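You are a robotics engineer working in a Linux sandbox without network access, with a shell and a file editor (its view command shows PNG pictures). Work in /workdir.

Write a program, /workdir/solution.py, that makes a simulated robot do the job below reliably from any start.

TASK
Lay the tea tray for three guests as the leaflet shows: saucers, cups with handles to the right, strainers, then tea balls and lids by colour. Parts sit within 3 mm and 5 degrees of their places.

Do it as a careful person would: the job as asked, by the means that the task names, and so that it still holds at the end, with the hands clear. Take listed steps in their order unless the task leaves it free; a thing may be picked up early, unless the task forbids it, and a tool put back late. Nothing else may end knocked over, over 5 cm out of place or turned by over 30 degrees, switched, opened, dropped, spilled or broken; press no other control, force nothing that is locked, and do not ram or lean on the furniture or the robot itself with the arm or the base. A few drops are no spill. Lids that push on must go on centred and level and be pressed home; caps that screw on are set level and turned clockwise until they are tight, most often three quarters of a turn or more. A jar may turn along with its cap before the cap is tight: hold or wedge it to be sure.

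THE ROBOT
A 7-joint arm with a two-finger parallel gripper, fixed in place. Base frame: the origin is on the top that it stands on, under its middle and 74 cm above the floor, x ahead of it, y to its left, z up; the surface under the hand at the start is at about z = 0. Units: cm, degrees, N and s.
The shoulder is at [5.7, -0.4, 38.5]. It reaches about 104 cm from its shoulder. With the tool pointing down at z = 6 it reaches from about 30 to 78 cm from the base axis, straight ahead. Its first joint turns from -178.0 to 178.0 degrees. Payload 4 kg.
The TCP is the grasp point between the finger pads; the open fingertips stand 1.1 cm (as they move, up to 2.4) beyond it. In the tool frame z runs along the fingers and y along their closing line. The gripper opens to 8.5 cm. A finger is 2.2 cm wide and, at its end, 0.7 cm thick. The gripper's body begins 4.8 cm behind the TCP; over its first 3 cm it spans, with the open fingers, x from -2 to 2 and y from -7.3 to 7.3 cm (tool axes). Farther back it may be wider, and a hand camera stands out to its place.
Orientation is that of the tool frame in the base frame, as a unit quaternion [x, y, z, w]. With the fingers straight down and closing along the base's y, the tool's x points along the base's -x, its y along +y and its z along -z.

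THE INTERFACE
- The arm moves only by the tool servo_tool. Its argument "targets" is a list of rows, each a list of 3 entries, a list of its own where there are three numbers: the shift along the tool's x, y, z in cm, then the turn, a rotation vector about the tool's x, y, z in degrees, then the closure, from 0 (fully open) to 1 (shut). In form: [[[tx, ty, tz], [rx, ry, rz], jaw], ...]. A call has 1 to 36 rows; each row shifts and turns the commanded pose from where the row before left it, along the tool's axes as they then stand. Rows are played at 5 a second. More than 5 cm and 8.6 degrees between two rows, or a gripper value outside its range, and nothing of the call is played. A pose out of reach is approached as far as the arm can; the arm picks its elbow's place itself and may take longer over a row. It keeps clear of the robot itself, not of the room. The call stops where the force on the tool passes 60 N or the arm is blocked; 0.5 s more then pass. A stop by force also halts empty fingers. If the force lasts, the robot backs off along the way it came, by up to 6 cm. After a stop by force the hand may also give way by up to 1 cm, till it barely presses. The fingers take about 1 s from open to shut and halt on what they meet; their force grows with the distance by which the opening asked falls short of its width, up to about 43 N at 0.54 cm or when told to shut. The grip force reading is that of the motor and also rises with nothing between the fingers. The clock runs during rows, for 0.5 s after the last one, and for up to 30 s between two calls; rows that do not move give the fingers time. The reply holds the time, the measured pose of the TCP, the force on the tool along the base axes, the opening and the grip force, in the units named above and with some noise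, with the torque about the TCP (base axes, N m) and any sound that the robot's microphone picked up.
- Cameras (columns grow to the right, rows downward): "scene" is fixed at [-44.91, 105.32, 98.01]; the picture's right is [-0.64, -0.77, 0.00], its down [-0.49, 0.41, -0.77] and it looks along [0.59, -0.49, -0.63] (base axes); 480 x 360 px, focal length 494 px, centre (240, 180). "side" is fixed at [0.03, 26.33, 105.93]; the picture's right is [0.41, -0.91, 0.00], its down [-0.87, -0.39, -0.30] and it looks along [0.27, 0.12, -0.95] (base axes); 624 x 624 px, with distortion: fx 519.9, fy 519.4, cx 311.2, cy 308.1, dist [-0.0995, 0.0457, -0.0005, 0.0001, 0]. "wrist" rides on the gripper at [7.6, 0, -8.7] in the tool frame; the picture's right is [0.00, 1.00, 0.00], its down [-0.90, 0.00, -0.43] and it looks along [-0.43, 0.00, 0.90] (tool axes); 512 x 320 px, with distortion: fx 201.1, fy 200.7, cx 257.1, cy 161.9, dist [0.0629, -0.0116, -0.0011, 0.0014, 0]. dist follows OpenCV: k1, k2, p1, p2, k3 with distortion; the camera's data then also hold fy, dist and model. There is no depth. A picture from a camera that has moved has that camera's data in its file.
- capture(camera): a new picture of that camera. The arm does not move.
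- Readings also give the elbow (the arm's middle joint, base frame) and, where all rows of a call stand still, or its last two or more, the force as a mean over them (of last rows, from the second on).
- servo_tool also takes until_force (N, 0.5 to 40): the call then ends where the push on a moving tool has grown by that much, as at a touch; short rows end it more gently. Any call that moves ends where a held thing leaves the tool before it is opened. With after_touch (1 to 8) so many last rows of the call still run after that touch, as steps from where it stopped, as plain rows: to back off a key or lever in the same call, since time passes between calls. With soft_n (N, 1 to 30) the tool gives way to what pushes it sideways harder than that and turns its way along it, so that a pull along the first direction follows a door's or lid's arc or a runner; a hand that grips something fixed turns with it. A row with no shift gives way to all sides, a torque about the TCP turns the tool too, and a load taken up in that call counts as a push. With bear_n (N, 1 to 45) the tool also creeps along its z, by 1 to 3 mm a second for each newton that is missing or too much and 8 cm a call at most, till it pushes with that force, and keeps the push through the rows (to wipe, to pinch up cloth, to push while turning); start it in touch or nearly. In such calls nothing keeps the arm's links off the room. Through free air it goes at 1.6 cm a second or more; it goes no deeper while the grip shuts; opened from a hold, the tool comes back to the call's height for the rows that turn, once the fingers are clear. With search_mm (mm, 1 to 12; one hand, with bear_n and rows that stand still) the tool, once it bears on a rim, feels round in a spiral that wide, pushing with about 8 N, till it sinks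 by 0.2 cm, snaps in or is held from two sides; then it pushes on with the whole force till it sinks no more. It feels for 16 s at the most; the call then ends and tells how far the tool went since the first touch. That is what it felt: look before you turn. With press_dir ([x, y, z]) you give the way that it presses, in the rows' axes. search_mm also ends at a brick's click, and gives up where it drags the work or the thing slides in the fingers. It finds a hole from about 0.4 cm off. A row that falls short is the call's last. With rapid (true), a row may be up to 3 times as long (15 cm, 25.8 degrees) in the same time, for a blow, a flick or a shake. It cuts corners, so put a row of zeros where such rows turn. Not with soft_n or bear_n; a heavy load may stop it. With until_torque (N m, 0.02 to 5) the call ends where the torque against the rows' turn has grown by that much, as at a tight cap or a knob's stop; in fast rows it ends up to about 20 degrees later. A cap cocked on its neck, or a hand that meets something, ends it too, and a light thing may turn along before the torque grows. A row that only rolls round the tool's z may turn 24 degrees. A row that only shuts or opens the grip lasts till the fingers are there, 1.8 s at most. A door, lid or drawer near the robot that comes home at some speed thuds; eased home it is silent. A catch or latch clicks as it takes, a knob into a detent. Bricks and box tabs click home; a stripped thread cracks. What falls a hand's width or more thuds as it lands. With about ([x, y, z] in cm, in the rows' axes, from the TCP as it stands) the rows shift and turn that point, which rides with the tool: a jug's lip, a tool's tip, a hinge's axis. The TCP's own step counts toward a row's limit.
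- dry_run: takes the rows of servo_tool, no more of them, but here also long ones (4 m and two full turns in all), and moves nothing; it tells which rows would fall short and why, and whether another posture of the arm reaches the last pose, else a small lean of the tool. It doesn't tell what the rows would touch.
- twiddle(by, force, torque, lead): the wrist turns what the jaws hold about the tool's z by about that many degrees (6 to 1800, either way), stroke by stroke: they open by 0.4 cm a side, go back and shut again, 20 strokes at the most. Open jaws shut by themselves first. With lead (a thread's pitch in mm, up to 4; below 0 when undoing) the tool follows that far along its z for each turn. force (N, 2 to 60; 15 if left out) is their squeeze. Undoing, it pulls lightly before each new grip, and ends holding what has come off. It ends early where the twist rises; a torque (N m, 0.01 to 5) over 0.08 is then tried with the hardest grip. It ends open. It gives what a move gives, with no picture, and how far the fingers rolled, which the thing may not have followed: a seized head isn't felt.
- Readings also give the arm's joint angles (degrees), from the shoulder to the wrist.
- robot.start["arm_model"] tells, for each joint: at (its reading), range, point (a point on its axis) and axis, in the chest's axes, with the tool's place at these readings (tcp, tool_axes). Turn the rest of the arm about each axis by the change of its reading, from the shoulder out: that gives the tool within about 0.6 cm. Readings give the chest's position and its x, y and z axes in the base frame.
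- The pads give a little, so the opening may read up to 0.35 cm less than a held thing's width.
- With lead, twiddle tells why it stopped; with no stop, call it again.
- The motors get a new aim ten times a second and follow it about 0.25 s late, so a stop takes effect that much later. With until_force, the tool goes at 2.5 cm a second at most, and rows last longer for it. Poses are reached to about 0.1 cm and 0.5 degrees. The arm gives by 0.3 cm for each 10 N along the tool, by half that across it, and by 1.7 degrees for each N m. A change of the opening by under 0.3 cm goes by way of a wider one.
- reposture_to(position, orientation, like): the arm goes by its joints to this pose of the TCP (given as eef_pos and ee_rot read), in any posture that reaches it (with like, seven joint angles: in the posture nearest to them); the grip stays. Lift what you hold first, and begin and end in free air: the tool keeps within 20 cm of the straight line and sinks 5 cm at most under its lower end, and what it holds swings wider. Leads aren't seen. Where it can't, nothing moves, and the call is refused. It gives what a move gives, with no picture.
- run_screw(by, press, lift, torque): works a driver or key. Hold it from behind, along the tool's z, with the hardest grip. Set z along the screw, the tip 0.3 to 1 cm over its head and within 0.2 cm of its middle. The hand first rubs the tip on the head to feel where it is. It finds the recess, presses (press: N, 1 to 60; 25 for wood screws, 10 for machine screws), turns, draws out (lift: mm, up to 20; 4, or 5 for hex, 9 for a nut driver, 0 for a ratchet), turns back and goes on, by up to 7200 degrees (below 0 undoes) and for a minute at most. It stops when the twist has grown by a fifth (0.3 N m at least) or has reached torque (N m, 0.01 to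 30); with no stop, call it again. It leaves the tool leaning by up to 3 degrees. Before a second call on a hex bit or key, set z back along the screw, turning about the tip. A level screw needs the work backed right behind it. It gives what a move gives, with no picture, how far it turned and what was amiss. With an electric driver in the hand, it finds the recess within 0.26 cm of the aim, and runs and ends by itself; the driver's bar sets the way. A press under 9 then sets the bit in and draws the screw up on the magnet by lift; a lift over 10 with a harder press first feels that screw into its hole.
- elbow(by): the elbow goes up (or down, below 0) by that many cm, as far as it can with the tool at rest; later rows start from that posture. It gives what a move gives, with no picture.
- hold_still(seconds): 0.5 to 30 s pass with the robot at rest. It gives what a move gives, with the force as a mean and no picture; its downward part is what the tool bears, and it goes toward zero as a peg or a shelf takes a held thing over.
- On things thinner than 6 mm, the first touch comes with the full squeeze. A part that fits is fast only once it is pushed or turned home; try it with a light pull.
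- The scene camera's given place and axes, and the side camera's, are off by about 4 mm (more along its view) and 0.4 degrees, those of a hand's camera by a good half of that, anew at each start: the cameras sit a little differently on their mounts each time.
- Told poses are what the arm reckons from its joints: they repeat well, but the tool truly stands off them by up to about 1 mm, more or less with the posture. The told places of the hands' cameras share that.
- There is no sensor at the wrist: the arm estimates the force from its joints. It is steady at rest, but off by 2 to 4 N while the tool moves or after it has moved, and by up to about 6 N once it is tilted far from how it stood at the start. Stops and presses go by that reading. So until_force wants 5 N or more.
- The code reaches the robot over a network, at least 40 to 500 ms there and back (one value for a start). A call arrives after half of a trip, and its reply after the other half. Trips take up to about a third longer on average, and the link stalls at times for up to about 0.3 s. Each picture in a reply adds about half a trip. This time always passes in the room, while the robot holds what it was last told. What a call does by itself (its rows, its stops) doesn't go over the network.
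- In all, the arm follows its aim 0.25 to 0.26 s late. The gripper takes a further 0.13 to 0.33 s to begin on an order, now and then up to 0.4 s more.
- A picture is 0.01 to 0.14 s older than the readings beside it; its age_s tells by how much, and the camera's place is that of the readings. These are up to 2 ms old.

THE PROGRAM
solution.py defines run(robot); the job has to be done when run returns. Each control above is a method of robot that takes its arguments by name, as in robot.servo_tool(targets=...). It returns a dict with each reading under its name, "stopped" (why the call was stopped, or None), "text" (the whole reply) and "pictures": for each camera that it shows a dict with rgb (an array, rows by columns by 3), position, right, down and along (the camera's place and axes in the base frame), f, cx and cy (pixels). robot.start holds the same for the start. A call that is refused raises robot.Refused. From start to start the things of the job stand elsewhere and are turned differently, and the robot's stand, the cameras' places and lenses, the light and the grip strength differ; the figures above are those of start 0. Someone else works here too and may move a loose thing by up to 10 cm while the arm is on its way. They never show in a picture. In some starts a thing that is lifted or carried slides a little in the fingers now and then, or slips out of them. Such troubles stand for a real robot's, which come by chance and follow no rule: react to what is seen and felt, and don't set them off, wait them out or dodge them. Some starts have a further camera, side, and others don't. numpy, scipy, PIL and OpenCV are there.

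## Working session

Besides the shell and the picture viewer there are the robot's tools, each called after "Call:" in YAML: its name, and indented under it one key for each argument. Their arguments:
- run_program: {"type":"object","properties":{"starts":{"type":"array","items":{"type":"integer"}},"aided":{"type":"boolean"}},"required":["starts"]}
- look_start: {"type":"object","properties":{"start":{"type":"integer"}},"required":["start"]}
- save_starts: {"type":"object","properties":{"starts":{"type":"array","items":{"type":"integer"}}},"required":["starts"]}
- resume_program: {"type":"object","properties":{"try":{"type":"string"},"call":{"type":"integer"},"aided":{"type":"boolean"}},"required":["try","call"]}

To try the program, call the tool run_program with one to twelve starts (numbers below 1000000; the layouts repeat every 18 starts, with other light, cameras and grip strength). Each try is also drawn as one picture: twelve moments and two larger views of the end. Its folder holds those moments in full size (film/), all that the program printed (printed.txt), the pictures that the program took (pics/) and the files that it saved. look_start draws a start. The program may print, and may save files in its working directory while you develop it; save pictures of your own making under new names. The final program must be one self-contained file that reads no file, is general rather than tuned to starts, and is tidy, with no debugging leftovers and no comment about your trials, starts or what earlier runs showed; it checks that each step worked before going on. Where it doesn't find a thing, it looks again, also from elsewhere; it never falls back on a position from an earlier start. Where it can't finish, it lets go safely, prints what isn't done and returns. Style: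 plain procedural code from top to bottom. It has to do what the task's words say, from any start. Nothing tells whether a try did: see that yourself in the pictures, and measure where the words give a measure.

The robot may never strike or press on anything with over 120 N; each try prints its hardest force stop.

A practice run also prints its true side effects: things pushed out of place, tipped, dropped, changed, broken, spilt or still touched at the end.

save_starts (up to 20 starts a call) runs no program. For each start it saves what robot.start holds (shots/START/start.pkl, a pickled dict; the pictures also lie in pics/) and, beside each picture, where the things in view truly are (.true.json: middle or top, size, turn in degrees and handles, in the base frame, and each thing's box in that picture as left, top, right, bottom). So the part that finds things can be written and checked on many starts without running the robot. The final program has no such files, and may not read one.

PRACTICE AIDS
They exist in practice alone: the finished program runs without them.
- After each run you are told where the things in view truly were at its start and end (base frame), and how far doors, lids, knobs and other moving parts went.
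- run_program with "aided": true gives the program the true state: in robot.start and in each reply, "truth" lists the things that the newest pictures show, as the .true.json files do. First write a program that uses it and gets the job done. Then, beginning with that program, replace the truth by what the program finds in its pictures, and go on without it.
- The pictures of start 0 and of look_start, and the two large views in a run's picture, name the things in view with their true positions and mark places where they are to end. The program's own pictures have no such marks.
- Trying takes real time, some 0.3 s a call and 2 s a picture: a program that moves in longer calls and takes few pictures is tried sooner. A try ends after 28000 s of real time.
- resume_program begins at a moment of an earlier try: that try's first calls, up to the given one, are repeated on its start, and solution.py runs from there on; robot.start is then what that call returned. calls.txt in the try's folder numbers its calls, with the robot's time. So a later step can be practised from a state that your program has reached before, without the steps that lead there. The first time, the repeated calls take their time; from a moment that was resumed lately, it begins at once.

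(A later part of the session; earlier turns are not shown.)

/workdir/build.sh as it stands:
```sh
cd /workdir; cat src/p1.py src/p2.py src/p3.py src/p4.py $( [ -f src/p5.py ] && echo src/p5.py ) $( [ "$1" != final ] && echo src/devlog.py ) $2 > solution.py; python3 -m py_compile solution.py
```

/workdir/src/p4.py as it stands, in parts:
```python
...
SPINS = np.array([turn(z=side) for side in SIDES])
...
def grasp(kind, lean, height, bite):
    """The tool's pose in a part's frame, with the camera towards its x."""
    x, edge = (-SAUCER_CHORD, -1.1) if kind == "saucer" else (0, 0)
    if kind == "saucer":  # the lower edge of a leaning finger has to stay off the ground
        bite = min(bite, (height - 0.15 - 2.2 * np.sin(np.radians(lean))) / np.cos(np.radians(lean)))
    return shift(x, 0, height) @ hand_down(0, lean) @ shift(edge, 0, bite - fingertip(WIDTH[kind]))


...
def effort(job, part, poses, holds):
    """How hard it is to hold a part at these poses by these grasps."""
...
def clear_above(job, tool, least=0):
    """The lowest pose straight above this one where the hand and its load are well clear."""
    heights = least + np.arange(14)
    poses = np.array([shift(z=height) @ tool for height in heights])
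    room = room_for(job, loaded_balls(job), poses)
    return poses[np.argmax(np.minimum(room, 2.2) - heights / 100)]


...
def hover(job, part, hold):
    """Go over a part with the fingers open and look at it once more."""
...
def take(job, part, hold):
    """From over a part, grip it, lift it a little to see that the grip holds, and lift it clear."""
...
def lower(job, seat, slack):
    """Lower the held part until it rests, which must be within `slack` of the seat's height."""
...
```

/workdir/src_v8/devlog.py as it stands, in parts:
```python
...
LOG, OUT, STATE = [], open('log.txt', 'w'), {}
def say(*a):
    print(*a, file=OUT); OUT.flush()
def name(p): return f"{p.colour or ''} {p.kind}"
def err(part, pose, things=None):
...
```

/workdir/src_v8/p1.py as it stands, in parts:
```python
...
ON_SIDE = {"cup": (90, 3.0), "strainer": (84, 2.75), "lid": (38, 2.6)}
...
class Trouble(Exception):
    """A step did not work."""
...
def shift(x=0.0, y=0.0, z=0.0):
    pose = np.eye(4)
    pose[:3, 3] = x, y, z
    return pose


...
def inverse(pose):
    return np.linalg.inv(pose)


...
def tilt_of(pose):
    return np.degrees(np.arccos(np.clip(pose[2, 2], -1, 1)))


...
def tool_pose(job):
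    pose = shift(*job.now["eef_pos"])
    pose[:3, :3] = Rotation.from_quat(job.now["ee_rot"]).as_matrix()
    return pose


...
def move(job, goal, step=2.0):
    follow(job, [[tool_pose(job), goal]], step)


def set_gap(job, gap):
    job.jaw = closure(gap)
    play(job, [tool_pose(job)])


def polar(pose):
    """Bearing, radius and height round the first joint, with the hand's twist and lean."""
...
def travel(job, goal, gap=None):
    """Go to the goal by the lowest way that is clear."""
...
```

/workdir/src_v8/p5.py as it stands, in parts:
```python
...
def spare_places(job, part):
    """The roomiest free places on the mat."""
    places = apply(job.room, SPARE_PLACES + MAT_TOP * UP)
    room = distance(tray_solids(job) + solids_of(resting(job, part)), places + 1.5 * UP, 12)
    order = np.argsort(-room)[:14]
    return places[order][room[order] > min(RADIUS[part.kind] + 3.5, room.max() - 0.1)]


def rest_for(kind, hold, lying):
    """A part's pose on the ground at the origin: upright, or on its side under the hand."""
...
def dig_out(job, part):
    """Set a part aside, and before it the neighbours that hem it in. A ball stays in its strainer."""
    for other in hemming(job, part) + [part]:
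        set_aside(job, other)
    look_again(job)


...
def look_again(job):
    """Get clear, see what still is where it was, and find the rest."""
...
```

```bash
cd /workdir && cat > /tmp/x_flip.py <<'E'

# ---- experiment: turn a lid over, then let the program deal with it
_lay_all = lay_all
def lay_all(job):
    STATE['up'] = 1
    lids = [p for p in job.parts if p.kind == 'lid' and p.pose is not None and tilt_of(p.pose) < 5]
    best = None
    for part in lids:
        grasps = np.array([SPINS @ grasp('lid', lean, 2.7, 0.5) for lean in (50, -50)]).reshape(-1, 4, 4)
        cost = effort(job, part, part.pose, grasps)
        for hold, c in zip(grasps[np.argsort(cost)[:12]], np.sort(cost)[:12]):
            old = ON_SIDE['lid']; ON_SIDE['lid'] = (110, 2.6)
            places = np.array([shift(*place) @ SPINS[::5] for place in spare_places(job, part)]).reshape(-1, 4, 4)
            # tilt so that the hand ends nearer to the vertical
            goals = places @ rest_for('lid', hold, True)
            ON_SIDE['lid'] = old
            e = effort(job, part, goals, hold)
            if best is None or c + e.min() < best[0]: best = c + e.min(), part, hold, goals[e.argmin()]
    c, part, hold, goal = best
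    say('EXP', c, name(part), polar(goal @ hold).round())
    hover(job, part, hold); take(job, part, hold)
    travel(job, clear_above(job, goal @ inverse(job.grip), 2))
    move(job, shift(z=1.5) @ goal @ inverse(job.grip), 1)
    try: lower(job, goal @ inverse(job.grip), 1.0)
    except Trouble as e: say('lower', e)
    set_gap(job, 5); job.held = None; part.pose = None
    job.robot.hold_still(seconds=2)
    move(job, tool_pose(job) @ shift(z=-6))
    say('EXP dropped')
    look_again(job)
    for k in range(4):
        say('EXP state', None if part.pose is None else (part.pose[:3, 3], tilt_of(part.pose), err(part, part.pose)))
        if part.pose is not None and tilt_of(part.pose) < 10: break
        try:
            if part.pose is None: raise Trouble('x')
            dig_out(job, part)
        except Trouble as e:
            say('EXP trouble', e); look_again(job)
E
sh build.sh dev /tmp/x_flip.py; sed -n 1,400p src/p2.py
```

```text
# ---------------------------------------------------------------- pictures

def revolved(*profile):
    return np.vstack([circle(r, h) for r, h in profile])


def ball_points(radius, count):
    return revolved(*[(radius * np.cos(a), radius * np.sin(a))
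                      for a in np.linspace(-1.5, 1.5, count)])


def slab(front, back, height):
    return np.array([(x, y, z) for x in np.linspace(-TRAY_SIDE, TRAY_SIDE, 17) for y in (front, back)
                     for z in (0, height)])


HANDLE_LINE = [(2.9, 0, 5.98), (4.65, 0, 5.82), (4.93, 0, 5.5), (5.05, 0, 5.1), (4.98, 0, 3.8),
               (4.77, 0, 3.18), (3.7, 0, 2.7), (2.9, 0, 2.5)]
# What the camera sees of a part: convex pieces for its outline, and rims (radius, height,
# +1 if the part lies within that circle, -1 if it lies round it).
PIECES = {"saucer": [revolved((4.4, 1.92), (4.4, 2.0), (2.2, 0.55)), revolved((2.5, 0), (2.5, 0.45))],
          "cup": [revolved((2.1, 0), (3.0, 1.4), (3.0, 7.2))]
          + [np.vstack([ball_points(0.39, 7)[::4] + end for end in ends])
             for ends in zip(HANDLE_LINE, HANDLE_LINE[1:])],
          "strainer": [revolved((2.92, 3.7), (2.87, 4.5)), revolved((2.15, 0), (2.55, 0.4), (2.55, 3.7))],
          "ball": [ball_points(1.28, 21)[::2] + [0, 0, 1.3]],
          "lid": [revolved((2.95, 0.7), (3.01, 1.05), (2.1, 1.6), (0.6, 1.85)),
                  revolved((0.55, 1.85), (0.77, 2.5), (0.77, 3.05), (0.5, 3.4))],
          "tray": [slab(TRAY_FRONT, TRAY_BACK, TRAY_RIM), slab(TRAY_BACK - TRAY_WALL, TRAY_BACK, TRAY_TOP)]}
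RIMS = {"cup": [(2.66, 7.2, -1)], "strainer": [(2.31, 4.5, -1), (2.85, 4.5, 1)]}
FOOT_RIMS = {"strainer": [(2.25, 0, 1)], "lid": [(1.72, 0, 1)]}
# Each colour's hue window and full strength, in the plane of log(R / G) and log(G / B).
HUES = {"red": ((-45, -25, 25, 42), 0.6), "bamboo": ((38, 50, 64, 72), 0.6),
        "yellow": ((58, 70, 92, 104), 0.65), "green": ((95, 108, 165, 180), 0.24)}
PAINT = {"red": (1, -0.6, -0.4), "yellow": (0.3, 0.5, -0.8), "green": (-1.2, 1.8, -0.6),
         "bamboo": (0.8, 0.1, -0.9)}
RING_RADIUS, RING_HEIGHT, RING_WIDTH, RING_RISE = 2.8, 0.75, 0.55, 0.4


def chroma(rgb):
    logs = np.log(rgb + 4)
    return logs[..., :2] - logs[..., 1:]


def grey_of(pictures):
    """The colour cast of a camera, from the grey things in its pictures."""
    rgb = np.vstack([cv2.blur(p["rgb"], (3, 3))[::3, ::3].reshape(-1, 3) for p in pictures]).astype(float)
    tints = chroma(rgb)
    return np.median(tints[(np.linalg.norm(tints, axis=1) < 0.35) & (rgb.mean(1) > 45)], axis=0)


def camera_pose(picture):
    pose = shift(*picture["position"])
    pose[:3, :3] = Rotation.from_matrix(
        np.stack([picture["right"], picture["down"], picture["along"]], 1)).as_matrix()
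    return pose


def make_view(picture, grey):
    raw = picture["rgb"].astype(np.float32)
    tint = chroma(cv2.GaussianBlur(raw, (0, 0), 0.9)) - grey
    hue, strength = bearing(tint), np.linalg.norm(tint, axis=-1)
    tones = {name: np.float32(np.interp(hue, window, [0, 1, 1, 0])
                              * np.clip(1.25 * strength / full - 0.25, 0, 1))
             for name, (window, full) in HUES.items()}
    tones[None] = np.log(cv2.GaussianBlur(raw.min(-1), (0, 0), 0.6) + 8)
    return SimpleNamespace(
        picture=picture, pose=camera_pose(picture), rgb=cv2.GaussianBlur(raw, (0, 0), 0.6), tones=tones,
        balance=np.exp([-grey[0], 0, grey[1]]),
        focal=np.array([picture["f"], picture.get("fy", picture["f"])]),
        centre=np.array([picture["cx"], picture["cy"]]),
        dist=np.array(picture.get("dist", np.zeros(5)), float),
        free=np.pad(np.ones(np.array(raw.shape[:2]) - 4, np.float32), 2))


def project(view, points, pose=None):
    local = apply(inverse(view.pose if pose is None else pose), points)
    depth = np.maximum(local[..., 2], 1e-3)
    x, y = local[..., 0] / depth, local[..., 1] / depth
    k1, k2, p1, p2, k3 = view.dist
    r2 = np.minimum(x * x + y * y, 3.0)
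    gain = 1 + r2 * (k1 + r2 * (k2 + r2 * k3))
    x, y = np.clip(x, -9, 9), np.clip(y, -9, 9)
    bent = np.stack([x * gain + 2 * p1 * x * y + p2 * (r2 + 2 * x * x),
                     y * gain + 2 * p2 * x * y + p1 * (r2 + 2 * y * y)], -1)
    return bent * view.focal + view.centre


def point_at(view, pixel, height):
    """Where the sight line through a pixel meets a level plane."""
    matrix = np.array([[view.focal[0], 0, view.centre[0]], [0, view.focal[1], view.centre[1]], [0, 0, 1]])
    line = cv2.undistortPoints(np.array([[pixel]], float), matrix, view.dist).ravel()
    line = view.pose[:3, :3] @ np.r_[line, 1]
    return view.pose[:3, 3] + line * (height - view.pose[2, 3]) / min(line[2], -0.05)


def sample(image, pixels):
    grid = np.asarray(pixels, np.float32)
    grid = grid[None] if grid.ndim == 2 else grid
    values = cv2.remap(image, grid, None, cv2.INTER_LINEAR) if grid.size else np.zeros(0)
    return values.reshape(np.shape(pixels)[:-1] + image.shape[2:])


def uncovered(view, blocks):
    """A mask of the pixels that these blocks on the hand do not cover."""
    covered = np.zeros(view.free.shape, np.uint8)
    for block in blocks:
        hull = cv2.convexHull(project(view, apply(view.tool, block)).round().astype(np.int32))
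        cv2.fillConvexPoly(covered, hull, 1)
    return cv2.dilate(covered, np.ones((9, 9), np.uint8)) == 0


def changed(view, **fields):
    return SimpleNamespace(**{**vars(view), **fields})


def wrist_view(job, picture, gap):
    """A view that knows what covers it.

    Its mask `frame` leaves out the palm and what the hand holds, `free` also the fingers.
    `unloaded` is the same view with the held part left in.
    """
    view = make_view(picture, job.grey)
    view.tool = shift(*-job.camera_offset) @ view.pose @ inverse(job.told_mount)
    view.pose, view.gap = view.tool @ job.mount, gap
    palm = [(x, y, z) for x in (-2, 2) for y in (-3, 3) for z in (-5.5, -7)]
    fingers = []
    for side in (-1, 1):
        balls = finger_balls(gap, side)
        pad, links = balls[balls[:, 3] == 0, :3], balls[balls[:, 3] > 0, :3]
        root = pad[pad[:, 2] < pad[:, 2].min() + 0.1]
        knuckle = [(x, side * y, z) for x in (-2, 2)
                   for y, z in ((gap / 2 + 0.2, fingertip(gap) - 4.3), (1.0, -7.0))]
        fingers += [pad, np.vstack([root, knuckle, links + [0.6, side, 0], links - [0.6, 0, 0]])]
    view.frame = view.free * uncovered(view, [palm])
    view.free = view.frame * uncovered(view, fingers)
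    load = uncovered(view, [apply(job.grip, piece) for piece in PIECES[job.held.kind]] if job.held else [])
    return changed(view, frame=view.frame * load, free=view.free * load, unloaded=view)


def look(job):
    picture = job.robot.capture(camera="wrist")["pictures"]["wrist"]
    return wrist_view(job, picture, job.now["finger_gap"])


# ---------------------------------------------------------------- fitting shapes to edges

def normals_of(pixels, ahead):
    along = unit(ahead - pixels)
    return np.stack([along[:, 1], -along[:, 0]], 1)


def rim_points(view, pose, radius, height, side):
    points = circle(radius, height, 60)
    pixels = project(view, apply(pose, points))
    normals = normals_of(np.roll(pixels, 1, 0), np.roll(pixels, -1, 0))
    return points, normals * side * np.sign((normals * (pixels - pixels.mean(0))).sum())


def outline(view, kind, pose):
    """Points on a part's visible edges, in its frame, with normals in the picture that point off it."""
    hulls = []
    for piece in PIECES[kind]:
        pixels = project(view, apply(pose, piece))
        order = cv2.convexHull(pixels.astype(np.float32), returnPoints=False).ravel()
        order = np.r_[order, order[0]]
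        hulls.append((piece[order], pixels[order], normals_of(pixels[order[:-1]], pixels[order[1:]])))
    eye = apply(inverse(pose), view.pose[:3, 3])
    steepness = unit(eye - [0, 0, HEIGHT[kind]])[2]
    found = []
    for piece, pixels, normals in hulls:
        marks = np.r_[0, np.cumsum(np.linalg.norm(np.diff(pixels, axis=0), axis=1))]
        places = np.linspace(0, marks[-1], int(np.clip(marks[-1] / 2.5, 16, 160)), endpoint=False)
        index = np.minimum(np.searchsorted(marks, places, side="right") - 1, len(normals) - 1)
        points = np.stack([np.interp(places, marks, piece[:, i]) for i in range(3)], 1)
        probes = project(view, apply(pose, points)) + 1.5 * normals[index]
        free = np.ones(len(points), bool)
        if kind in RIMS and min(steepness, pose[2, 2]) > 0.5:  # a glossy wall mirrors what it stands on
            free = (points[:, 2] > HEIGHT[kind] - 0.5) | (np.hypot(points[:, 0], points[:, 1]) > 3.4)
        for other, corners, outward in hulls:
            if other is not piece:
                free &= (probes @ outward.T - (corners[:-1] * outward).sum(1)).max(1) > 0.5
        found.append((points[free], normals[index][free]))
    if steepness > 0.3:
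        found += [rim_points(view, pose, *rim) for rim in RIMS.get(kind, [])]
    if unit(eye)[2] < -0.3:
        found += [rim_points(view, pose, *rim) for rim in FOOT_RIMS.get(kind, [])]
    return np.vstack([p for p, _ in found]), np.vstack([n for _, n in found])


def in_sight(view, points, blockers):
    """Which points are in the picture and hidden by neither the hand nor a solid."""
    pixels, local = project(view, points), apply(inverse(view.tool), points)
    between_pads = (np.abs(local[:, 1]) < view.gap / 2 + 0.2) & (local[:, 2] > -2.5)
    seen = np.where(between_pads, sample(view.frame, pixels), sample(view.free, pixels)) > 0.99
    if blockers:
        steps = np.r_[0.5:4:0.35, 4:14:0.7][:, None, None]
        rays = points + steps * unit(view.pose[:3, 3] - points)
        seen &= (distance(blockers, rays) > np.minimum(0.08 * steps[..., 0] - 0.05, 0.25)).all(0)
    return seen


def strongest(scores, offsets, reach):
    """Offset and height of the best peak in each row, nearer ones preferred."""
    inner = scores[:, 1:-1]
    peaks = (inner >= scores[:, :-2]) & (inner >= scores[:, 2:])
    best = (inner * peaks * np.exp(-0.7 * (offsets[1:-1] / reach) ** 2)).argmax(1) + 1
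    left, top, right = (scores[np.arange(len(best)), best + k] for k in (-1, 0, 1))
    part = np.clip((left - right) / np.minimum(2 * (left - 2 * top + right), -1e-6), -0.5, 0.5)
    return offsets[best] + part * (offsets[1] - offsets[0]), top * peaks.any(1)


def find_edges(view, part, pixels, normals, reach):
    """How far along each normal the part's edge is, and how clear it is, from 0 to 1."""
    offsets = np.arange(-reach - 0.5, reach + 0.6, 0.5)

    def along(image, extra):
        return sample(image, pixels[:, None] + (offsets + extra)[:, None] * normals[:, None])

    change = along(view.rgb, -0.75) - along(view.rgb, 0.75)
    scores = np.linalg.norm(change, axis=-1)
    if part.colour:
        tone = view.tones[part.colour]
        drop = np.maximum(along(tone, -0.8), along(tone, -2.0)) - 0.8 * along(tone, 3.0)
        paint = np.maximum((change * view.balance) @ PAINT[part.colour], 0)
        scores = scores ** 0.6 * (3 * paint) ** 0.4 * np.clip(7 * drop - 0.3, 0, 1)
    elif part.kind == "saucer":
        scores = np.maximum(change.min(-1), 0) * 1.7
    offset, top = strongest(scores, offsets, reach)
    return offset, np.clip(top / 12, 0, 1)


def leeway(view, pose):
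    """The pixels that count as one unit of misfit: more than one where a thing is near."""
    return max(1, view.focal[0] / np.linalg.norm(view.pose[:3, 3] - pose[:3, 3]) / 10)


def solve(residuals, weights, values, spread, scale):
    """Two robust Gauss-Newton steps; `spread` says how far each value may be from zero."""
    for _ in range(2):
        now = residuals(values)
        slopes = np.stack([(residuals(values + 0.01 * e) - now) / 0.01 for e in np.eye(len(values))], 1)
        weight = weights / (1 + (now / scale) ** 2) / (2 * scale) ** 2
        matrix = slopes.T @ (slopes * weight[:, None]) + np.diag(1 / spread ** 2)
        values = values - np.linalg.solve(matrix, slopes.T @ (weight * now) + values / spread ** 2)
    return values


def fit(part, guess, views, spread, reaches=(8, 5, 3, 2), blockers=(), axes=np.eye(4)):
    """The pose near `guess` that puts the part's outline on edges, and how well it does.

    `spread` is how far the pose may shift (cm) and turn (degrees) along `axes`. The score is
    the share of the visible outline that lies on edges; `seen` counts whole outlines in sight.
    """
    frame = axes.copy()
    frame[:3, 3] = middle(part.kind, guess)
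    within = inverse(frame) @ guess

    def posed(values):
        return frame @ shift(*values[:3]) @ turn(*values[3:]) @ within

    def matches(reach):
        pose, found, seen = posed(values), [], 0
        for view in views:
            if sample(view.free, project(view, apply(pose, PIECES[part.kind][0][::9]))).max() > 0:
                points, normals = outline(view, part.kind, pose)
                keep = in_sight(view, apply(pose, points), blockers)
                if keep.mean() > 0.2:
                    points, normals, seen = points[keep], normals[keep], seen + keep.mean()
                    pixels = project(view, apply(pose, points))
                    offset, weight = find_edges(view, part, pixels, normals, reach)
                    found.append((view, points, normals / leeway(view, frame),
                                  pixels + offset[:, None] * normals, weight))
        return found, seen

    def residuals(trial):
        pose = posed(trial)
        return np.concatenate([((project(view, apply(pose, points)) - edges) * normals).sum(1)
                               for view, points, normals, edges, _ in pairs])

    values, spread = np.zeros(6), np.array(spread, float)
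    for reach in reaches:
        pairs, seen = matches(reach)
        if not pairs:
            return SimpleNamespace(pose=guess, score=0.0, seen=0.0)
        weights = np.concatenate([pair[4] for pair in pairs])
        values = solve(residuals, weights, values, spread, max(0.5, reach / 4))
    score = np.mean(np.minimum(1.5 * weights, 1) * np.exp(-(residuals(values) / 1.3) ** 2))
    return SimpleNamespace(pose=posed(values), score=score, seen=seen)


def ring_matches(view, tray, reach, blockers=()):
    """Points on the tray's three dark rings, their normals, where they show, and how clearly."""
    rims = [rim_points(view, tray @ shift(x), RING_RADIUS, RING_HEIGHT, 1) for x in RING_X]
    points = np.vstack([rim[0] + [x, 0, 0] for rim, x in zip(rims, RING_X)])
    normals = np.vstack([rim[1] for rim in rims])
    world = apply(tray, points)
    pixels = project(view, world)
    outward = unit(points - np.repeat(RING_X, 60)[:, None] * [1, 0, 0] - RING_HEIGHT * UP)
    half = sum(np.abs(((project(view, apply(tray, points + step)) - pixels) * normals).sum(1))
               for step in (outward * RING_WIDTH / 2, UP * RING_RISE / 2))[:, None]
    offsets = np.arange(-reach - 0.5, reach + 0.6, 0.5)
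    red = np.ascontiguousarray(view.rgb[..., 0])

    def along(extra):
        return sample(red, pixels[:, None] + (offsets + extra)[..., None] * normals[:, None])

    blur = 1 + half / 4
    inner, outer = along(-half - blur) - along(-half + blur), along(half + blur) - along(half - blur)
    scores = np.sqrt(np.maximum(inner, 0) * np.maximum(outer, 0))
    offset, top = strongest(scores, offsets, reach)
    keep = in_sight(view, world, blockers)
    return (points, normals / leeway(view, tray), pixels + offset[:, None] * normals,
            np.clip(top / 12, 0, 1) * keep, keep)


def fit_tray(job, guess, views, spread, reaches, blockers=()):
    """Fit the tray's pose (x, y, z, turn) and, with six more spreads, the camera's seat."""
    def poses(values):
        seat = shift(*values[4:7]) @ turn(*values[7:]) if len(values) > 4 else np.eye(4)
        return guess @ shift(*values[:3]) @ turn(z=values[3]), job.mount @ seat

    def residuals(trial):
        tray, mount = poses(trial)
        return np.concatenate([((project(view, apply(tray, points), view.tool @ mount) - edges)
                                * normals).sum(1) for view, (points, normals, edges, *_) in zip(views, pairs)])

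    values, spread = np.zeros(len(spread)), np.array(spread, float)
    for reach in reaches:
        tray, mount = poses(values)
        for view in views:
            view.pose = view.tool @ mount
        pairs = [ring_matches(view, tray, reach, blockers) for view in views]
        weights = np.concatenate([pair[3] for pair in pairs])
        values = solve(residuals, weights, values, spread, max(0.5, reach / 4))
    count = sum(pair[4].sum() for pair in pairs)
    score = np.sum(np.minimum(1.5 * weights, 1) * np.exp(-(residuals(values) / 1.3) ** 2)) / max(count, 1)
    tray, mount = poses(values)
    return SimpleNamespace(pose=tray, mount=mount, score=score, seen=count / 60)
```

Call:
run_program:
  starts: [3,4,11]
  aided: true

```text
start 3: the program ran to its end; ended at 143 s after 60 calls; force stops 0; side effects: none; picture: runs/054_start3/film.png
truly, at the start (base frame, cm): bamboo tea tray middle [37.8, 40.0, 2.4], turned -90.0 degrees; saucer middle [41.8, 75.0, 1.9], turned -90.0 degrees; yellow tea cup middle [30.9, 1.1, 4.5], turned -74.0 degrees; tea strainer middle [32.3, 12.0, 3.2], turned 133.0 degrees; yellow tea ball middle [16.2, 58.4, 2.2], turned -178.0 degrees; yellow cup lid middle [8.2, 50.3, 1.7], turned -105.0 degrees; saucer middle [31.0, 75.4, 1.9], turned 83.0 degrees; red tea cup middle [42.3, 16.2, 4.5], turned -90.0 degrees; tea strainer middle [22.3, 19.0, 3.2], turned -90.0 degrees; red tea ball middle [18.9, 63.3, 2.2], turned 81.0 degrees; red cup lid middle [22.5, 32.4, 2.6], turned 175.0 degrees; saucer middle [40.3, 63.5, 1.9], turned -90.0 degrees; green tea cup middle [46.8, 5.5, 4.5], turned 138.0 degrees; tea strainer middle [21.3, 9.5, 3.2], turned -90.0 degrees; green tea ball middle [25.6, 64.8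, 2.2], turned 95.0 degrees; green cup lid middle [22.8, 48.4, 2.6], turned -120.0 degrees
truly, at the end (base frame, cm): bamboo tea tray middle [39.1, 40.2, 2.4], turned -87.0 degrees; saucer middle [41.8, 75.0, 1.9], turned -90.0 degrees; yellow tea cup middle [30.9, 1.1, 4.5], turned -74.0 degrees; tea strainer middle [32.3, 12.0, 3.2], turned 133.0 degrees; yellow tea ball middle [16.2, 58.4, 2.2], turned -178.0 degrees; yellow cup lid middle [25.4, 42.5, 2.6], turned -31.0 degrees; saucer middle [31.0, 75.4, 1.9], turned 83.0 degrees; red tea cup middle [42.3, 16.2, 4.5], turned -90.0 degrees; tea strainer middle [22.3, 19.0, 3.2], turned -90.0 degrees; red tea ball middle [18.9, 63.3, 2.2], turned 81.0 degrees; red cup lid middle [22.5, 32.4, 2.6], turned 175.0 degrees; saucer middle [40.3, 63.5, 1.9], turned -90.0 degrees; green tea cup middle [46.8, 5.5, 4.5], turned 138.0 degrees; tea strainer middle [21.3, 9.5, 3.2], turned -90.0 degrees; green tea ball middle [25.6, 64.8, 2.2], turned 95.0 degrees; green cup lid middle [22.8, 48.4, 2.6], turned -120.0 degrees
Not done: saucer for the yellow guest, saucer for the red guest, saucer for the green guest, cup for the yellow guest, cup for the red guest, cup for the green guest, strainer for the yellow guest, strainer for the red guest, strainer for the green guest, ball for the yellow guest, ball for the red guest, ball for the green guest, lid for the yellow guest, lid for the red guest, lid for the green guest.

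start 4: the program ran to its end; ended at 84 s after 33 calls; force stops 0; side effects: none; picture: runs/054_start4/film.png
truly, at the start (base frame, cm): bamboo tea tray middle [35.6, 42.4, 2.4], turned -89.0 degrees; saucer middle [38.8, 77.5, 1.9], turned -89.0 degrees; yellow tea cup middle [29.4, 2.4, 4.5], turned -78.0 degrees; tea strainer middle [30.7, 19.7, 3.2], turned -89.0 degrees; yellow tea ball middle [15.5, 60.8, 2.2], turned 160.0 degrees; yellow cup lid middle [17.5, 43.6, 2.6], turned 176.0 degrees; saucer middle [26.3, 77.1, 1.9], turned -89.0 degrees; red tea cup middle [40.7, 18.7, 4.5], turned -89.0 degrees; tea strainer middle [20.7, 21.0, 3.2], turned -89.0 degrees; red tea ball middle [16.5, 65.7, 2.2], turned 22.0 degrees; red cup lid middle [15.3, 35.3, 2.6], turned -86.0 degrees; saucer middle [37.6, 65.9, 1.9], turned -89.0 degrees; green tea cup middle [46.4, 6.3, 4.5], turned 19.0 degrees; tea strainer middle [19.9, 11.5, 3.2], turned -89.0 degrees; green tea ball middle [26.2, 69.4, 2.2], turned 0.0 degrees; green cup lid middle [21.6, 53.6, 2.6], turned 114.0 degrees
truly, at the end (base frame, cm): bamboo tea tray middle [35.6, 42.4, 2.4], turned -89.0 degrees; saucer middle [38.8, 77.5, 1.9], turned -89.0 degrees; yellow tea cup middle [29.4, 2.4, 4.5], turned -78.0 degrees; tea strainer middle [30.7, 19.7, 3.2], turned -89.0 degrees; yellow tea ball middle [15.5, 60.8, 2.2], turned 160.0 degrees; yellow cup lid middle [17.5, 43.6, 2.6], turned 176.0 degrees; saucer middle [26.3, 77.1, 1.9], turned -89.0 degrees; red tea cup middle [44.3, 15.1, 3.2], turned -142.0 degrees; tea strainer middle [20.7, 21.0, 3.2], turned -89.0 degrees; red tea ball middle [16.5, 65.7, 2.2], turned 22.0 degrees; red cup lid middle [15.3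, 35.3, 2.6], turned -86.0 degrees; saucer middle [37.6, 65.9, 1.9], turned -89.0 degrees; green tea cup middle [46.4, 6.3, 4.5], turned 19.0 degrees; tea strainer middle [19.9, 11.5, 3.2], turned -89.0 degrees; green tea ball middle [26.2, 69.4, 2.2], turned 0.0 degrees; green cup lid middle [35.4, 11.1, 2.6], turned 14.0 degrees
Stopped: stopped in row 5: the arm was blocked (forearm on something outside); the commanded pose is now the measured one.
Not done: saucer for the yellow guest, saucer for the red guest, saucer for the green guest, cup for the yellow guest, cup for the red guest, cup for the green guest, strainer for the yellow guest, strainer for the red guest, strainer for the green guest, ball for the yellow guest, ball for the red guest, ball for the green guest, lid for the yellow guest, lid for the red guest, lid for the green guest.

start 11: the program ran to its end; ended at 172 s after 62 calls; force stops 0; side effects: none; picture: runs/054_start11/film.png
truly, at the start (base frame, cm): bamboo tea tray middle [37.8, 40.0, 2.4], turned -90.0 degrees; saucer middle [41.8, 75.0, 1.9], turned -90.0 degrees; yellow tea cup middle [31.3, 5.2, 4.5], turned -90.0 degrees; tea strainer middle [32.3, 17.5, 3.2], turned -90.0 degrees; yellow tea ball middle [21.8, 61.4, 2.2], turned 71.0 degrees; yellow cup lid middle [22.8, 40.0, 2.6], turned -90.0 degrees; saucer middle [29.3, 75.0, 1.9], turned -90.0 degrees; red tea cup middle [42.3, 16.2, 4.5], turned -90.0 degrees; tea strainer middle [23.2, 20.7, 3.2], turned -60.0 degrees; red tea ball middle [11.6, 68.3, 1.3], turned 98.0 degrees; red cup lid middle [19.0, 31.6, 2.6], turned 57.0 degrees; saucer middle [40.3, 63.5, 1.9], turned -90.0 degrees; green tea cup middle [42.4, -0.4, 4.5], turned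 -52.0 degrees; tea strainer middle [22.5, 6.3, 3.2], turned -168.0 degrees; green tea ball middle [30.0, 67.4, 2.2], turned -8.0 degrees; green cup lid middle [26.3, 49.2, 2.6], turned -20.0 degrees
truly, at the end (base frame, cm): bamboo tea tray middle [37.8, 40.0, 2.4], turned -90.0 degrees; saucer middle [41.8, 75.0, 1.9], turned -90.0 degrees; yellow tea cup middle [31.3, 5.2, 4.5], turned -90.0 degrees; tea strainer middle [32.3, 17.5, 3.2], turned -90.0 degrees; yellow tea ball middle [21.8, 61.4, 2.2], turned 71.0 degrees; yellow cup lid middle [22.8, 40.0, 2.6], turned -90.0 degrees; saucer middle [29.3, 75.0, 1.9], turned -90.0 degrees; red tea cup middle [42.3, 16.2, 4.5], turned -90.0 degrees; tea strainer middle [23.2, 20.7, 3.2], turned -60.0 degrees; red tea ball middle [11.6, 68.3, 1.3], turned 98.0 degrees; red cup lid middle [23.1, 30.7, 2.6], turned 44.0 degrees; saucer middle [40.3, 63.5, 1.9], turned -90.0 degrees; green tea cup middle [42.4, -0.4, 4.5], turned -52.0 degrees; tea strainer middle [22.5, 6.3, 3.2], turned -168.0 degrees; green tea ball middle [30.0, 67.4, 2.2], turned -8.0 degrees; green cup lid middle [26.3, 49.2, 2.6], turned -20.0 degrees
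Not done: saucer for the yellow guest, saucer for the red guest, saucer for the green guest, cup for the yellow guest, cup for the red guest, cup for the green guest, strainer for the yellow guest, strainer for the red guest, strainer for the green guest, ball for the yellow guest, ball for the red guest, ball for the green guest, lid for the yellow guest, lid for the red guest, lid for the green guest.
```

```bash
cd /workdir && for s in 3 4 11; do echo "== $s"; cut -c1-220 runs/054_start$s/log.txt; done
```

```text
== 3
  follow v7 s0.87/2.35 [37.64 39.96] -90.04 [ 0.01 -0.03]
survey [-0.01 -0.01  0.05] [ 0.07 -0.32 -0.05] [37.64 39.96  0.9 ] []
EXP 50.11560608784568 yellow lid [47. 35.  4. -7.  7. 60.]
HOVER yellow lid [ 8.2 50.4  0. ] polar [ 88.  49.   4. -28. -24. -44.] t 36.5 [ 80  56   6  52  18  62 -70]
  refit yellow lid v8 s0.97/0.84 d [ 0.04 -0.12 -0.01] err [ 0.02 -0.05 -0.01] tilt 0.0/0
  held v9 0.99 d [ 0.06 -0.    0.1 ] [ 0. -0.  0.] err [ 0.02 -0.02 -0.06] tilt 0.6/1 gap 1.57 20.8
  touch 0.47 [0.3, -1.1, -0.5] [47. 35.  5. -7.  8. 59.]
EXP dropped
  ** MOVED bamboo tea tray [37.8, 40.0, 2.4] [39.1, 40.2, 2.4] 0 v10
  follow v11 s0.91/1.06 [38.84 40.18] -86.92 [1.2  0.22]
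  found [('yellow lid', [30.4, 27.2, 3.4], 'err [-0.4  -0.11 -0.18] tilt 128.0/136')] v11
  review lost [] v11 li0.70/2.0
  found [] v11
EXP state (array([30.44, 27.18,  3.36]), np.float64(128.0052594875096), 'err [-0.4  -0.11 -0.18] tilt 128.0/136')
ASIDE yellow lid
HOVER yellow lid [30.4 27.2  3.4] polar [ 50.  36.   4. -51. -30. -23.] t 94.5 [ 25  29 -26 110  18  46  74]
  refit yellow lid v12 s0.70/1.00 d [ 0.13  0.03 -0.34] err [-0.26 -0.13 -0.54] tilt 128.8/136
  held v13 0.67 d [-0.15  0.05 -0.  ] [0. 0. 0.] err [-0.41 -0.19 -0.56] tilt 128.8/136 gap 5.89 20.6
  PUTAWAY yellow lid
  spare [26.63 42.13  2.74] tilt 38 cost [5.51] [ 64.  47.   4.  96. -52.  -5.]
  held v14 0.69 d [-0.  0.  0.] [ 0. -0.  0.] err [ 0.6  -0.16  0.45] tilt 37.6/45 gap 5.89 21.2
  touch 0.03 [1.3, -2.1, 0.9] [ 64.  47.   4.  96. -51.  -5.]
  follow v16 s0.92/0.93 [38.84 40.18] -86.92 [0. 0.]
  found [] v16
  review lost ['yellow lid'] v16 li0.11/2.0
  found [('yellow lid', [25.4, 42.5, 0.9], 'err [-0.05 -0.02  0.  ] tilt 0.0/0')] v16
EXP state (array([25.35, 42.48,  0.9 ]), np.float64(0.0), 'err [-0.05 -0.02  0.  ] tilt 0.0/0')
END laid 0 t 143.3 cpu 17
== 4
  follow v7 s0.89/2.47 [35.39 42.33] -88.6 [-0.   -0.04]
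survey [ 0.01 -0.1   0.19] [-0.21 -0.21 -0.03] [35.39 42.33  0.9 ] []
EXP 50.09130514921165 green lid [21. 34.  4. -1.  1. 60.]
HOVER green lid [21.5 53.6  0.9] polar [ 74.  54.   5. -14. -12. -48.] t 36.6 [ 84  60   8  44  16  67 -71]
  refit green lid v8 s0.95/0.84 d [ 0.05 -0.11  0.02] err [-0.09 -0.12  0.02] tilt 0.0/0
  held v9 1.00 d [0.02 0.02 0.02] [ 0. -0. -0.] err [-0.04 -0.17 -0.03] tilt 0.3/0 gap 1.6 25.7
  PUTAWAY green lid
  spare [35.35 11.14  0.9 ] tilt 0 cost [0.44] [ 23.  31.   5. -63. -45. -22.]
  ** MOVED red tea cup [40.7, 18.7, 4.5] [44.3, 15.1, 3.2] 91 v10
  held v10 0.99 d [ 0.02 -0.02 -0.02] [-0.  0. -0.] err [-0.1   0.03  0.02] tilt 0.3/0 gap 1.6 25.9
  touch 0.10 [0.6, -1.0, 1.6] [ 23.  31.   5. -64. -45. -22.]
END laid 0 t 84.2 cpu 14
== 11
  follow v7 s0.92/2.37 [37.65 40.1 ] -89.99 [ 0.02 -0.06]
survey [0.05 0.23 0.1 ] [ 0.08  0.4  -0.05] [37.65 40.1   0.9 ] []
EXP 0.3526116509388666 red lid [ 63.  34.   4. -63. -53. -28.]
HOVER red lid [19.  31.7  0.9] polar [ 70.  34.   5.  90. -50.   0.] t 40.0 [ 88  59  26  49  -1  63 -60]
  refit red lid v8 s0.83/1.00 d [ 0.08 -0.07 -0.03] err [ 0.06  0.03 -0.03] tilt 0.0/0
  held v9 0.86 d [-0.02  0.03 -0.02] [-0.  0.  0.] err [-0.02  0.09  0.07] tilt 0.1/0 gap 1.56 20.6
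  touch -0.04 [0.3, 0.4, -0.2] [ 63.  34.   4. -63. -54. -28.]
EXP dropped
  follow v11 s0.92/0.41 [37.65 40.1 ] -89.99 [0. 0.]
  found [('red lid', [24.2, 30.3, 3.8], 'err [-0.38  0.25  0.2 ] tilt 129.6/136')] v11
  review lost [] v11 li0.69/2.0
  found [] v11
EXP state (array([24.22, 30.3 ,  3.79]), np.float64(129.5846023294914), 'err [-0.38  0.25  0.2 ] tilt 129.6/136')
ASIDE red lid
HOVER red lid [24.2 30.3  3.8] polar [ 61.  36.   4.  78. -39.   9.] t 110.5 [ 54  18 -20 126  10  38   9]
  refit red lid v12 s0.75/1.00 d [ 0.2  -0.17 -0.04] err [-0.03  0.02  0.02] tilt 136.5/136
  held v13 0.68 d [-0.04  0.05 -0.  ] [ 0. -0. -0.] err [0.03 0.12 0.12] tilt 136.5/136 gap 6.0 20.8
  PUTAWAY red lid
  spare [23.49 30.6   2.74] tilt 38 cost [5.16] [ 61.  35.   4. -61. -45. -25.]
  held v14 0.94 d [-0.03 -0.01 -0.  ] [-0.  0.  0.] err [-0.15  0.08  0.01] tilt 38.4/38 gap 6.0 20.3
  touch -0.62 [-1.5, -1.2, 3.2] [ 61.  35.   4. -61. -45. -26.]
  follow v16 s0.94/0.43 [37.65 40.1 ] -89.99 [0. 0.]
  found [] v16
  review lost ['red lid'] v16 li0.39/2.0
  found [('red lid', [23.1, 30.9, 0.9], 'err [0.   0.17 0.  ] tilt 0.0/0')] v16
EXP state (array([23.1 , 30.87,  0.9 ]), np.float64(0.0), 'err [0.   0.17 0.  ] tilt 0.0/0')
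END laid 0 t 171.9 cpu 16
```

```bash
cd /workdir && sh build.sh dev && df -h /workdir | tail -1 && du -sh runs
```

```text
/dev/vda        252G  8.5G   73G  11% /
7.0G	runs
```

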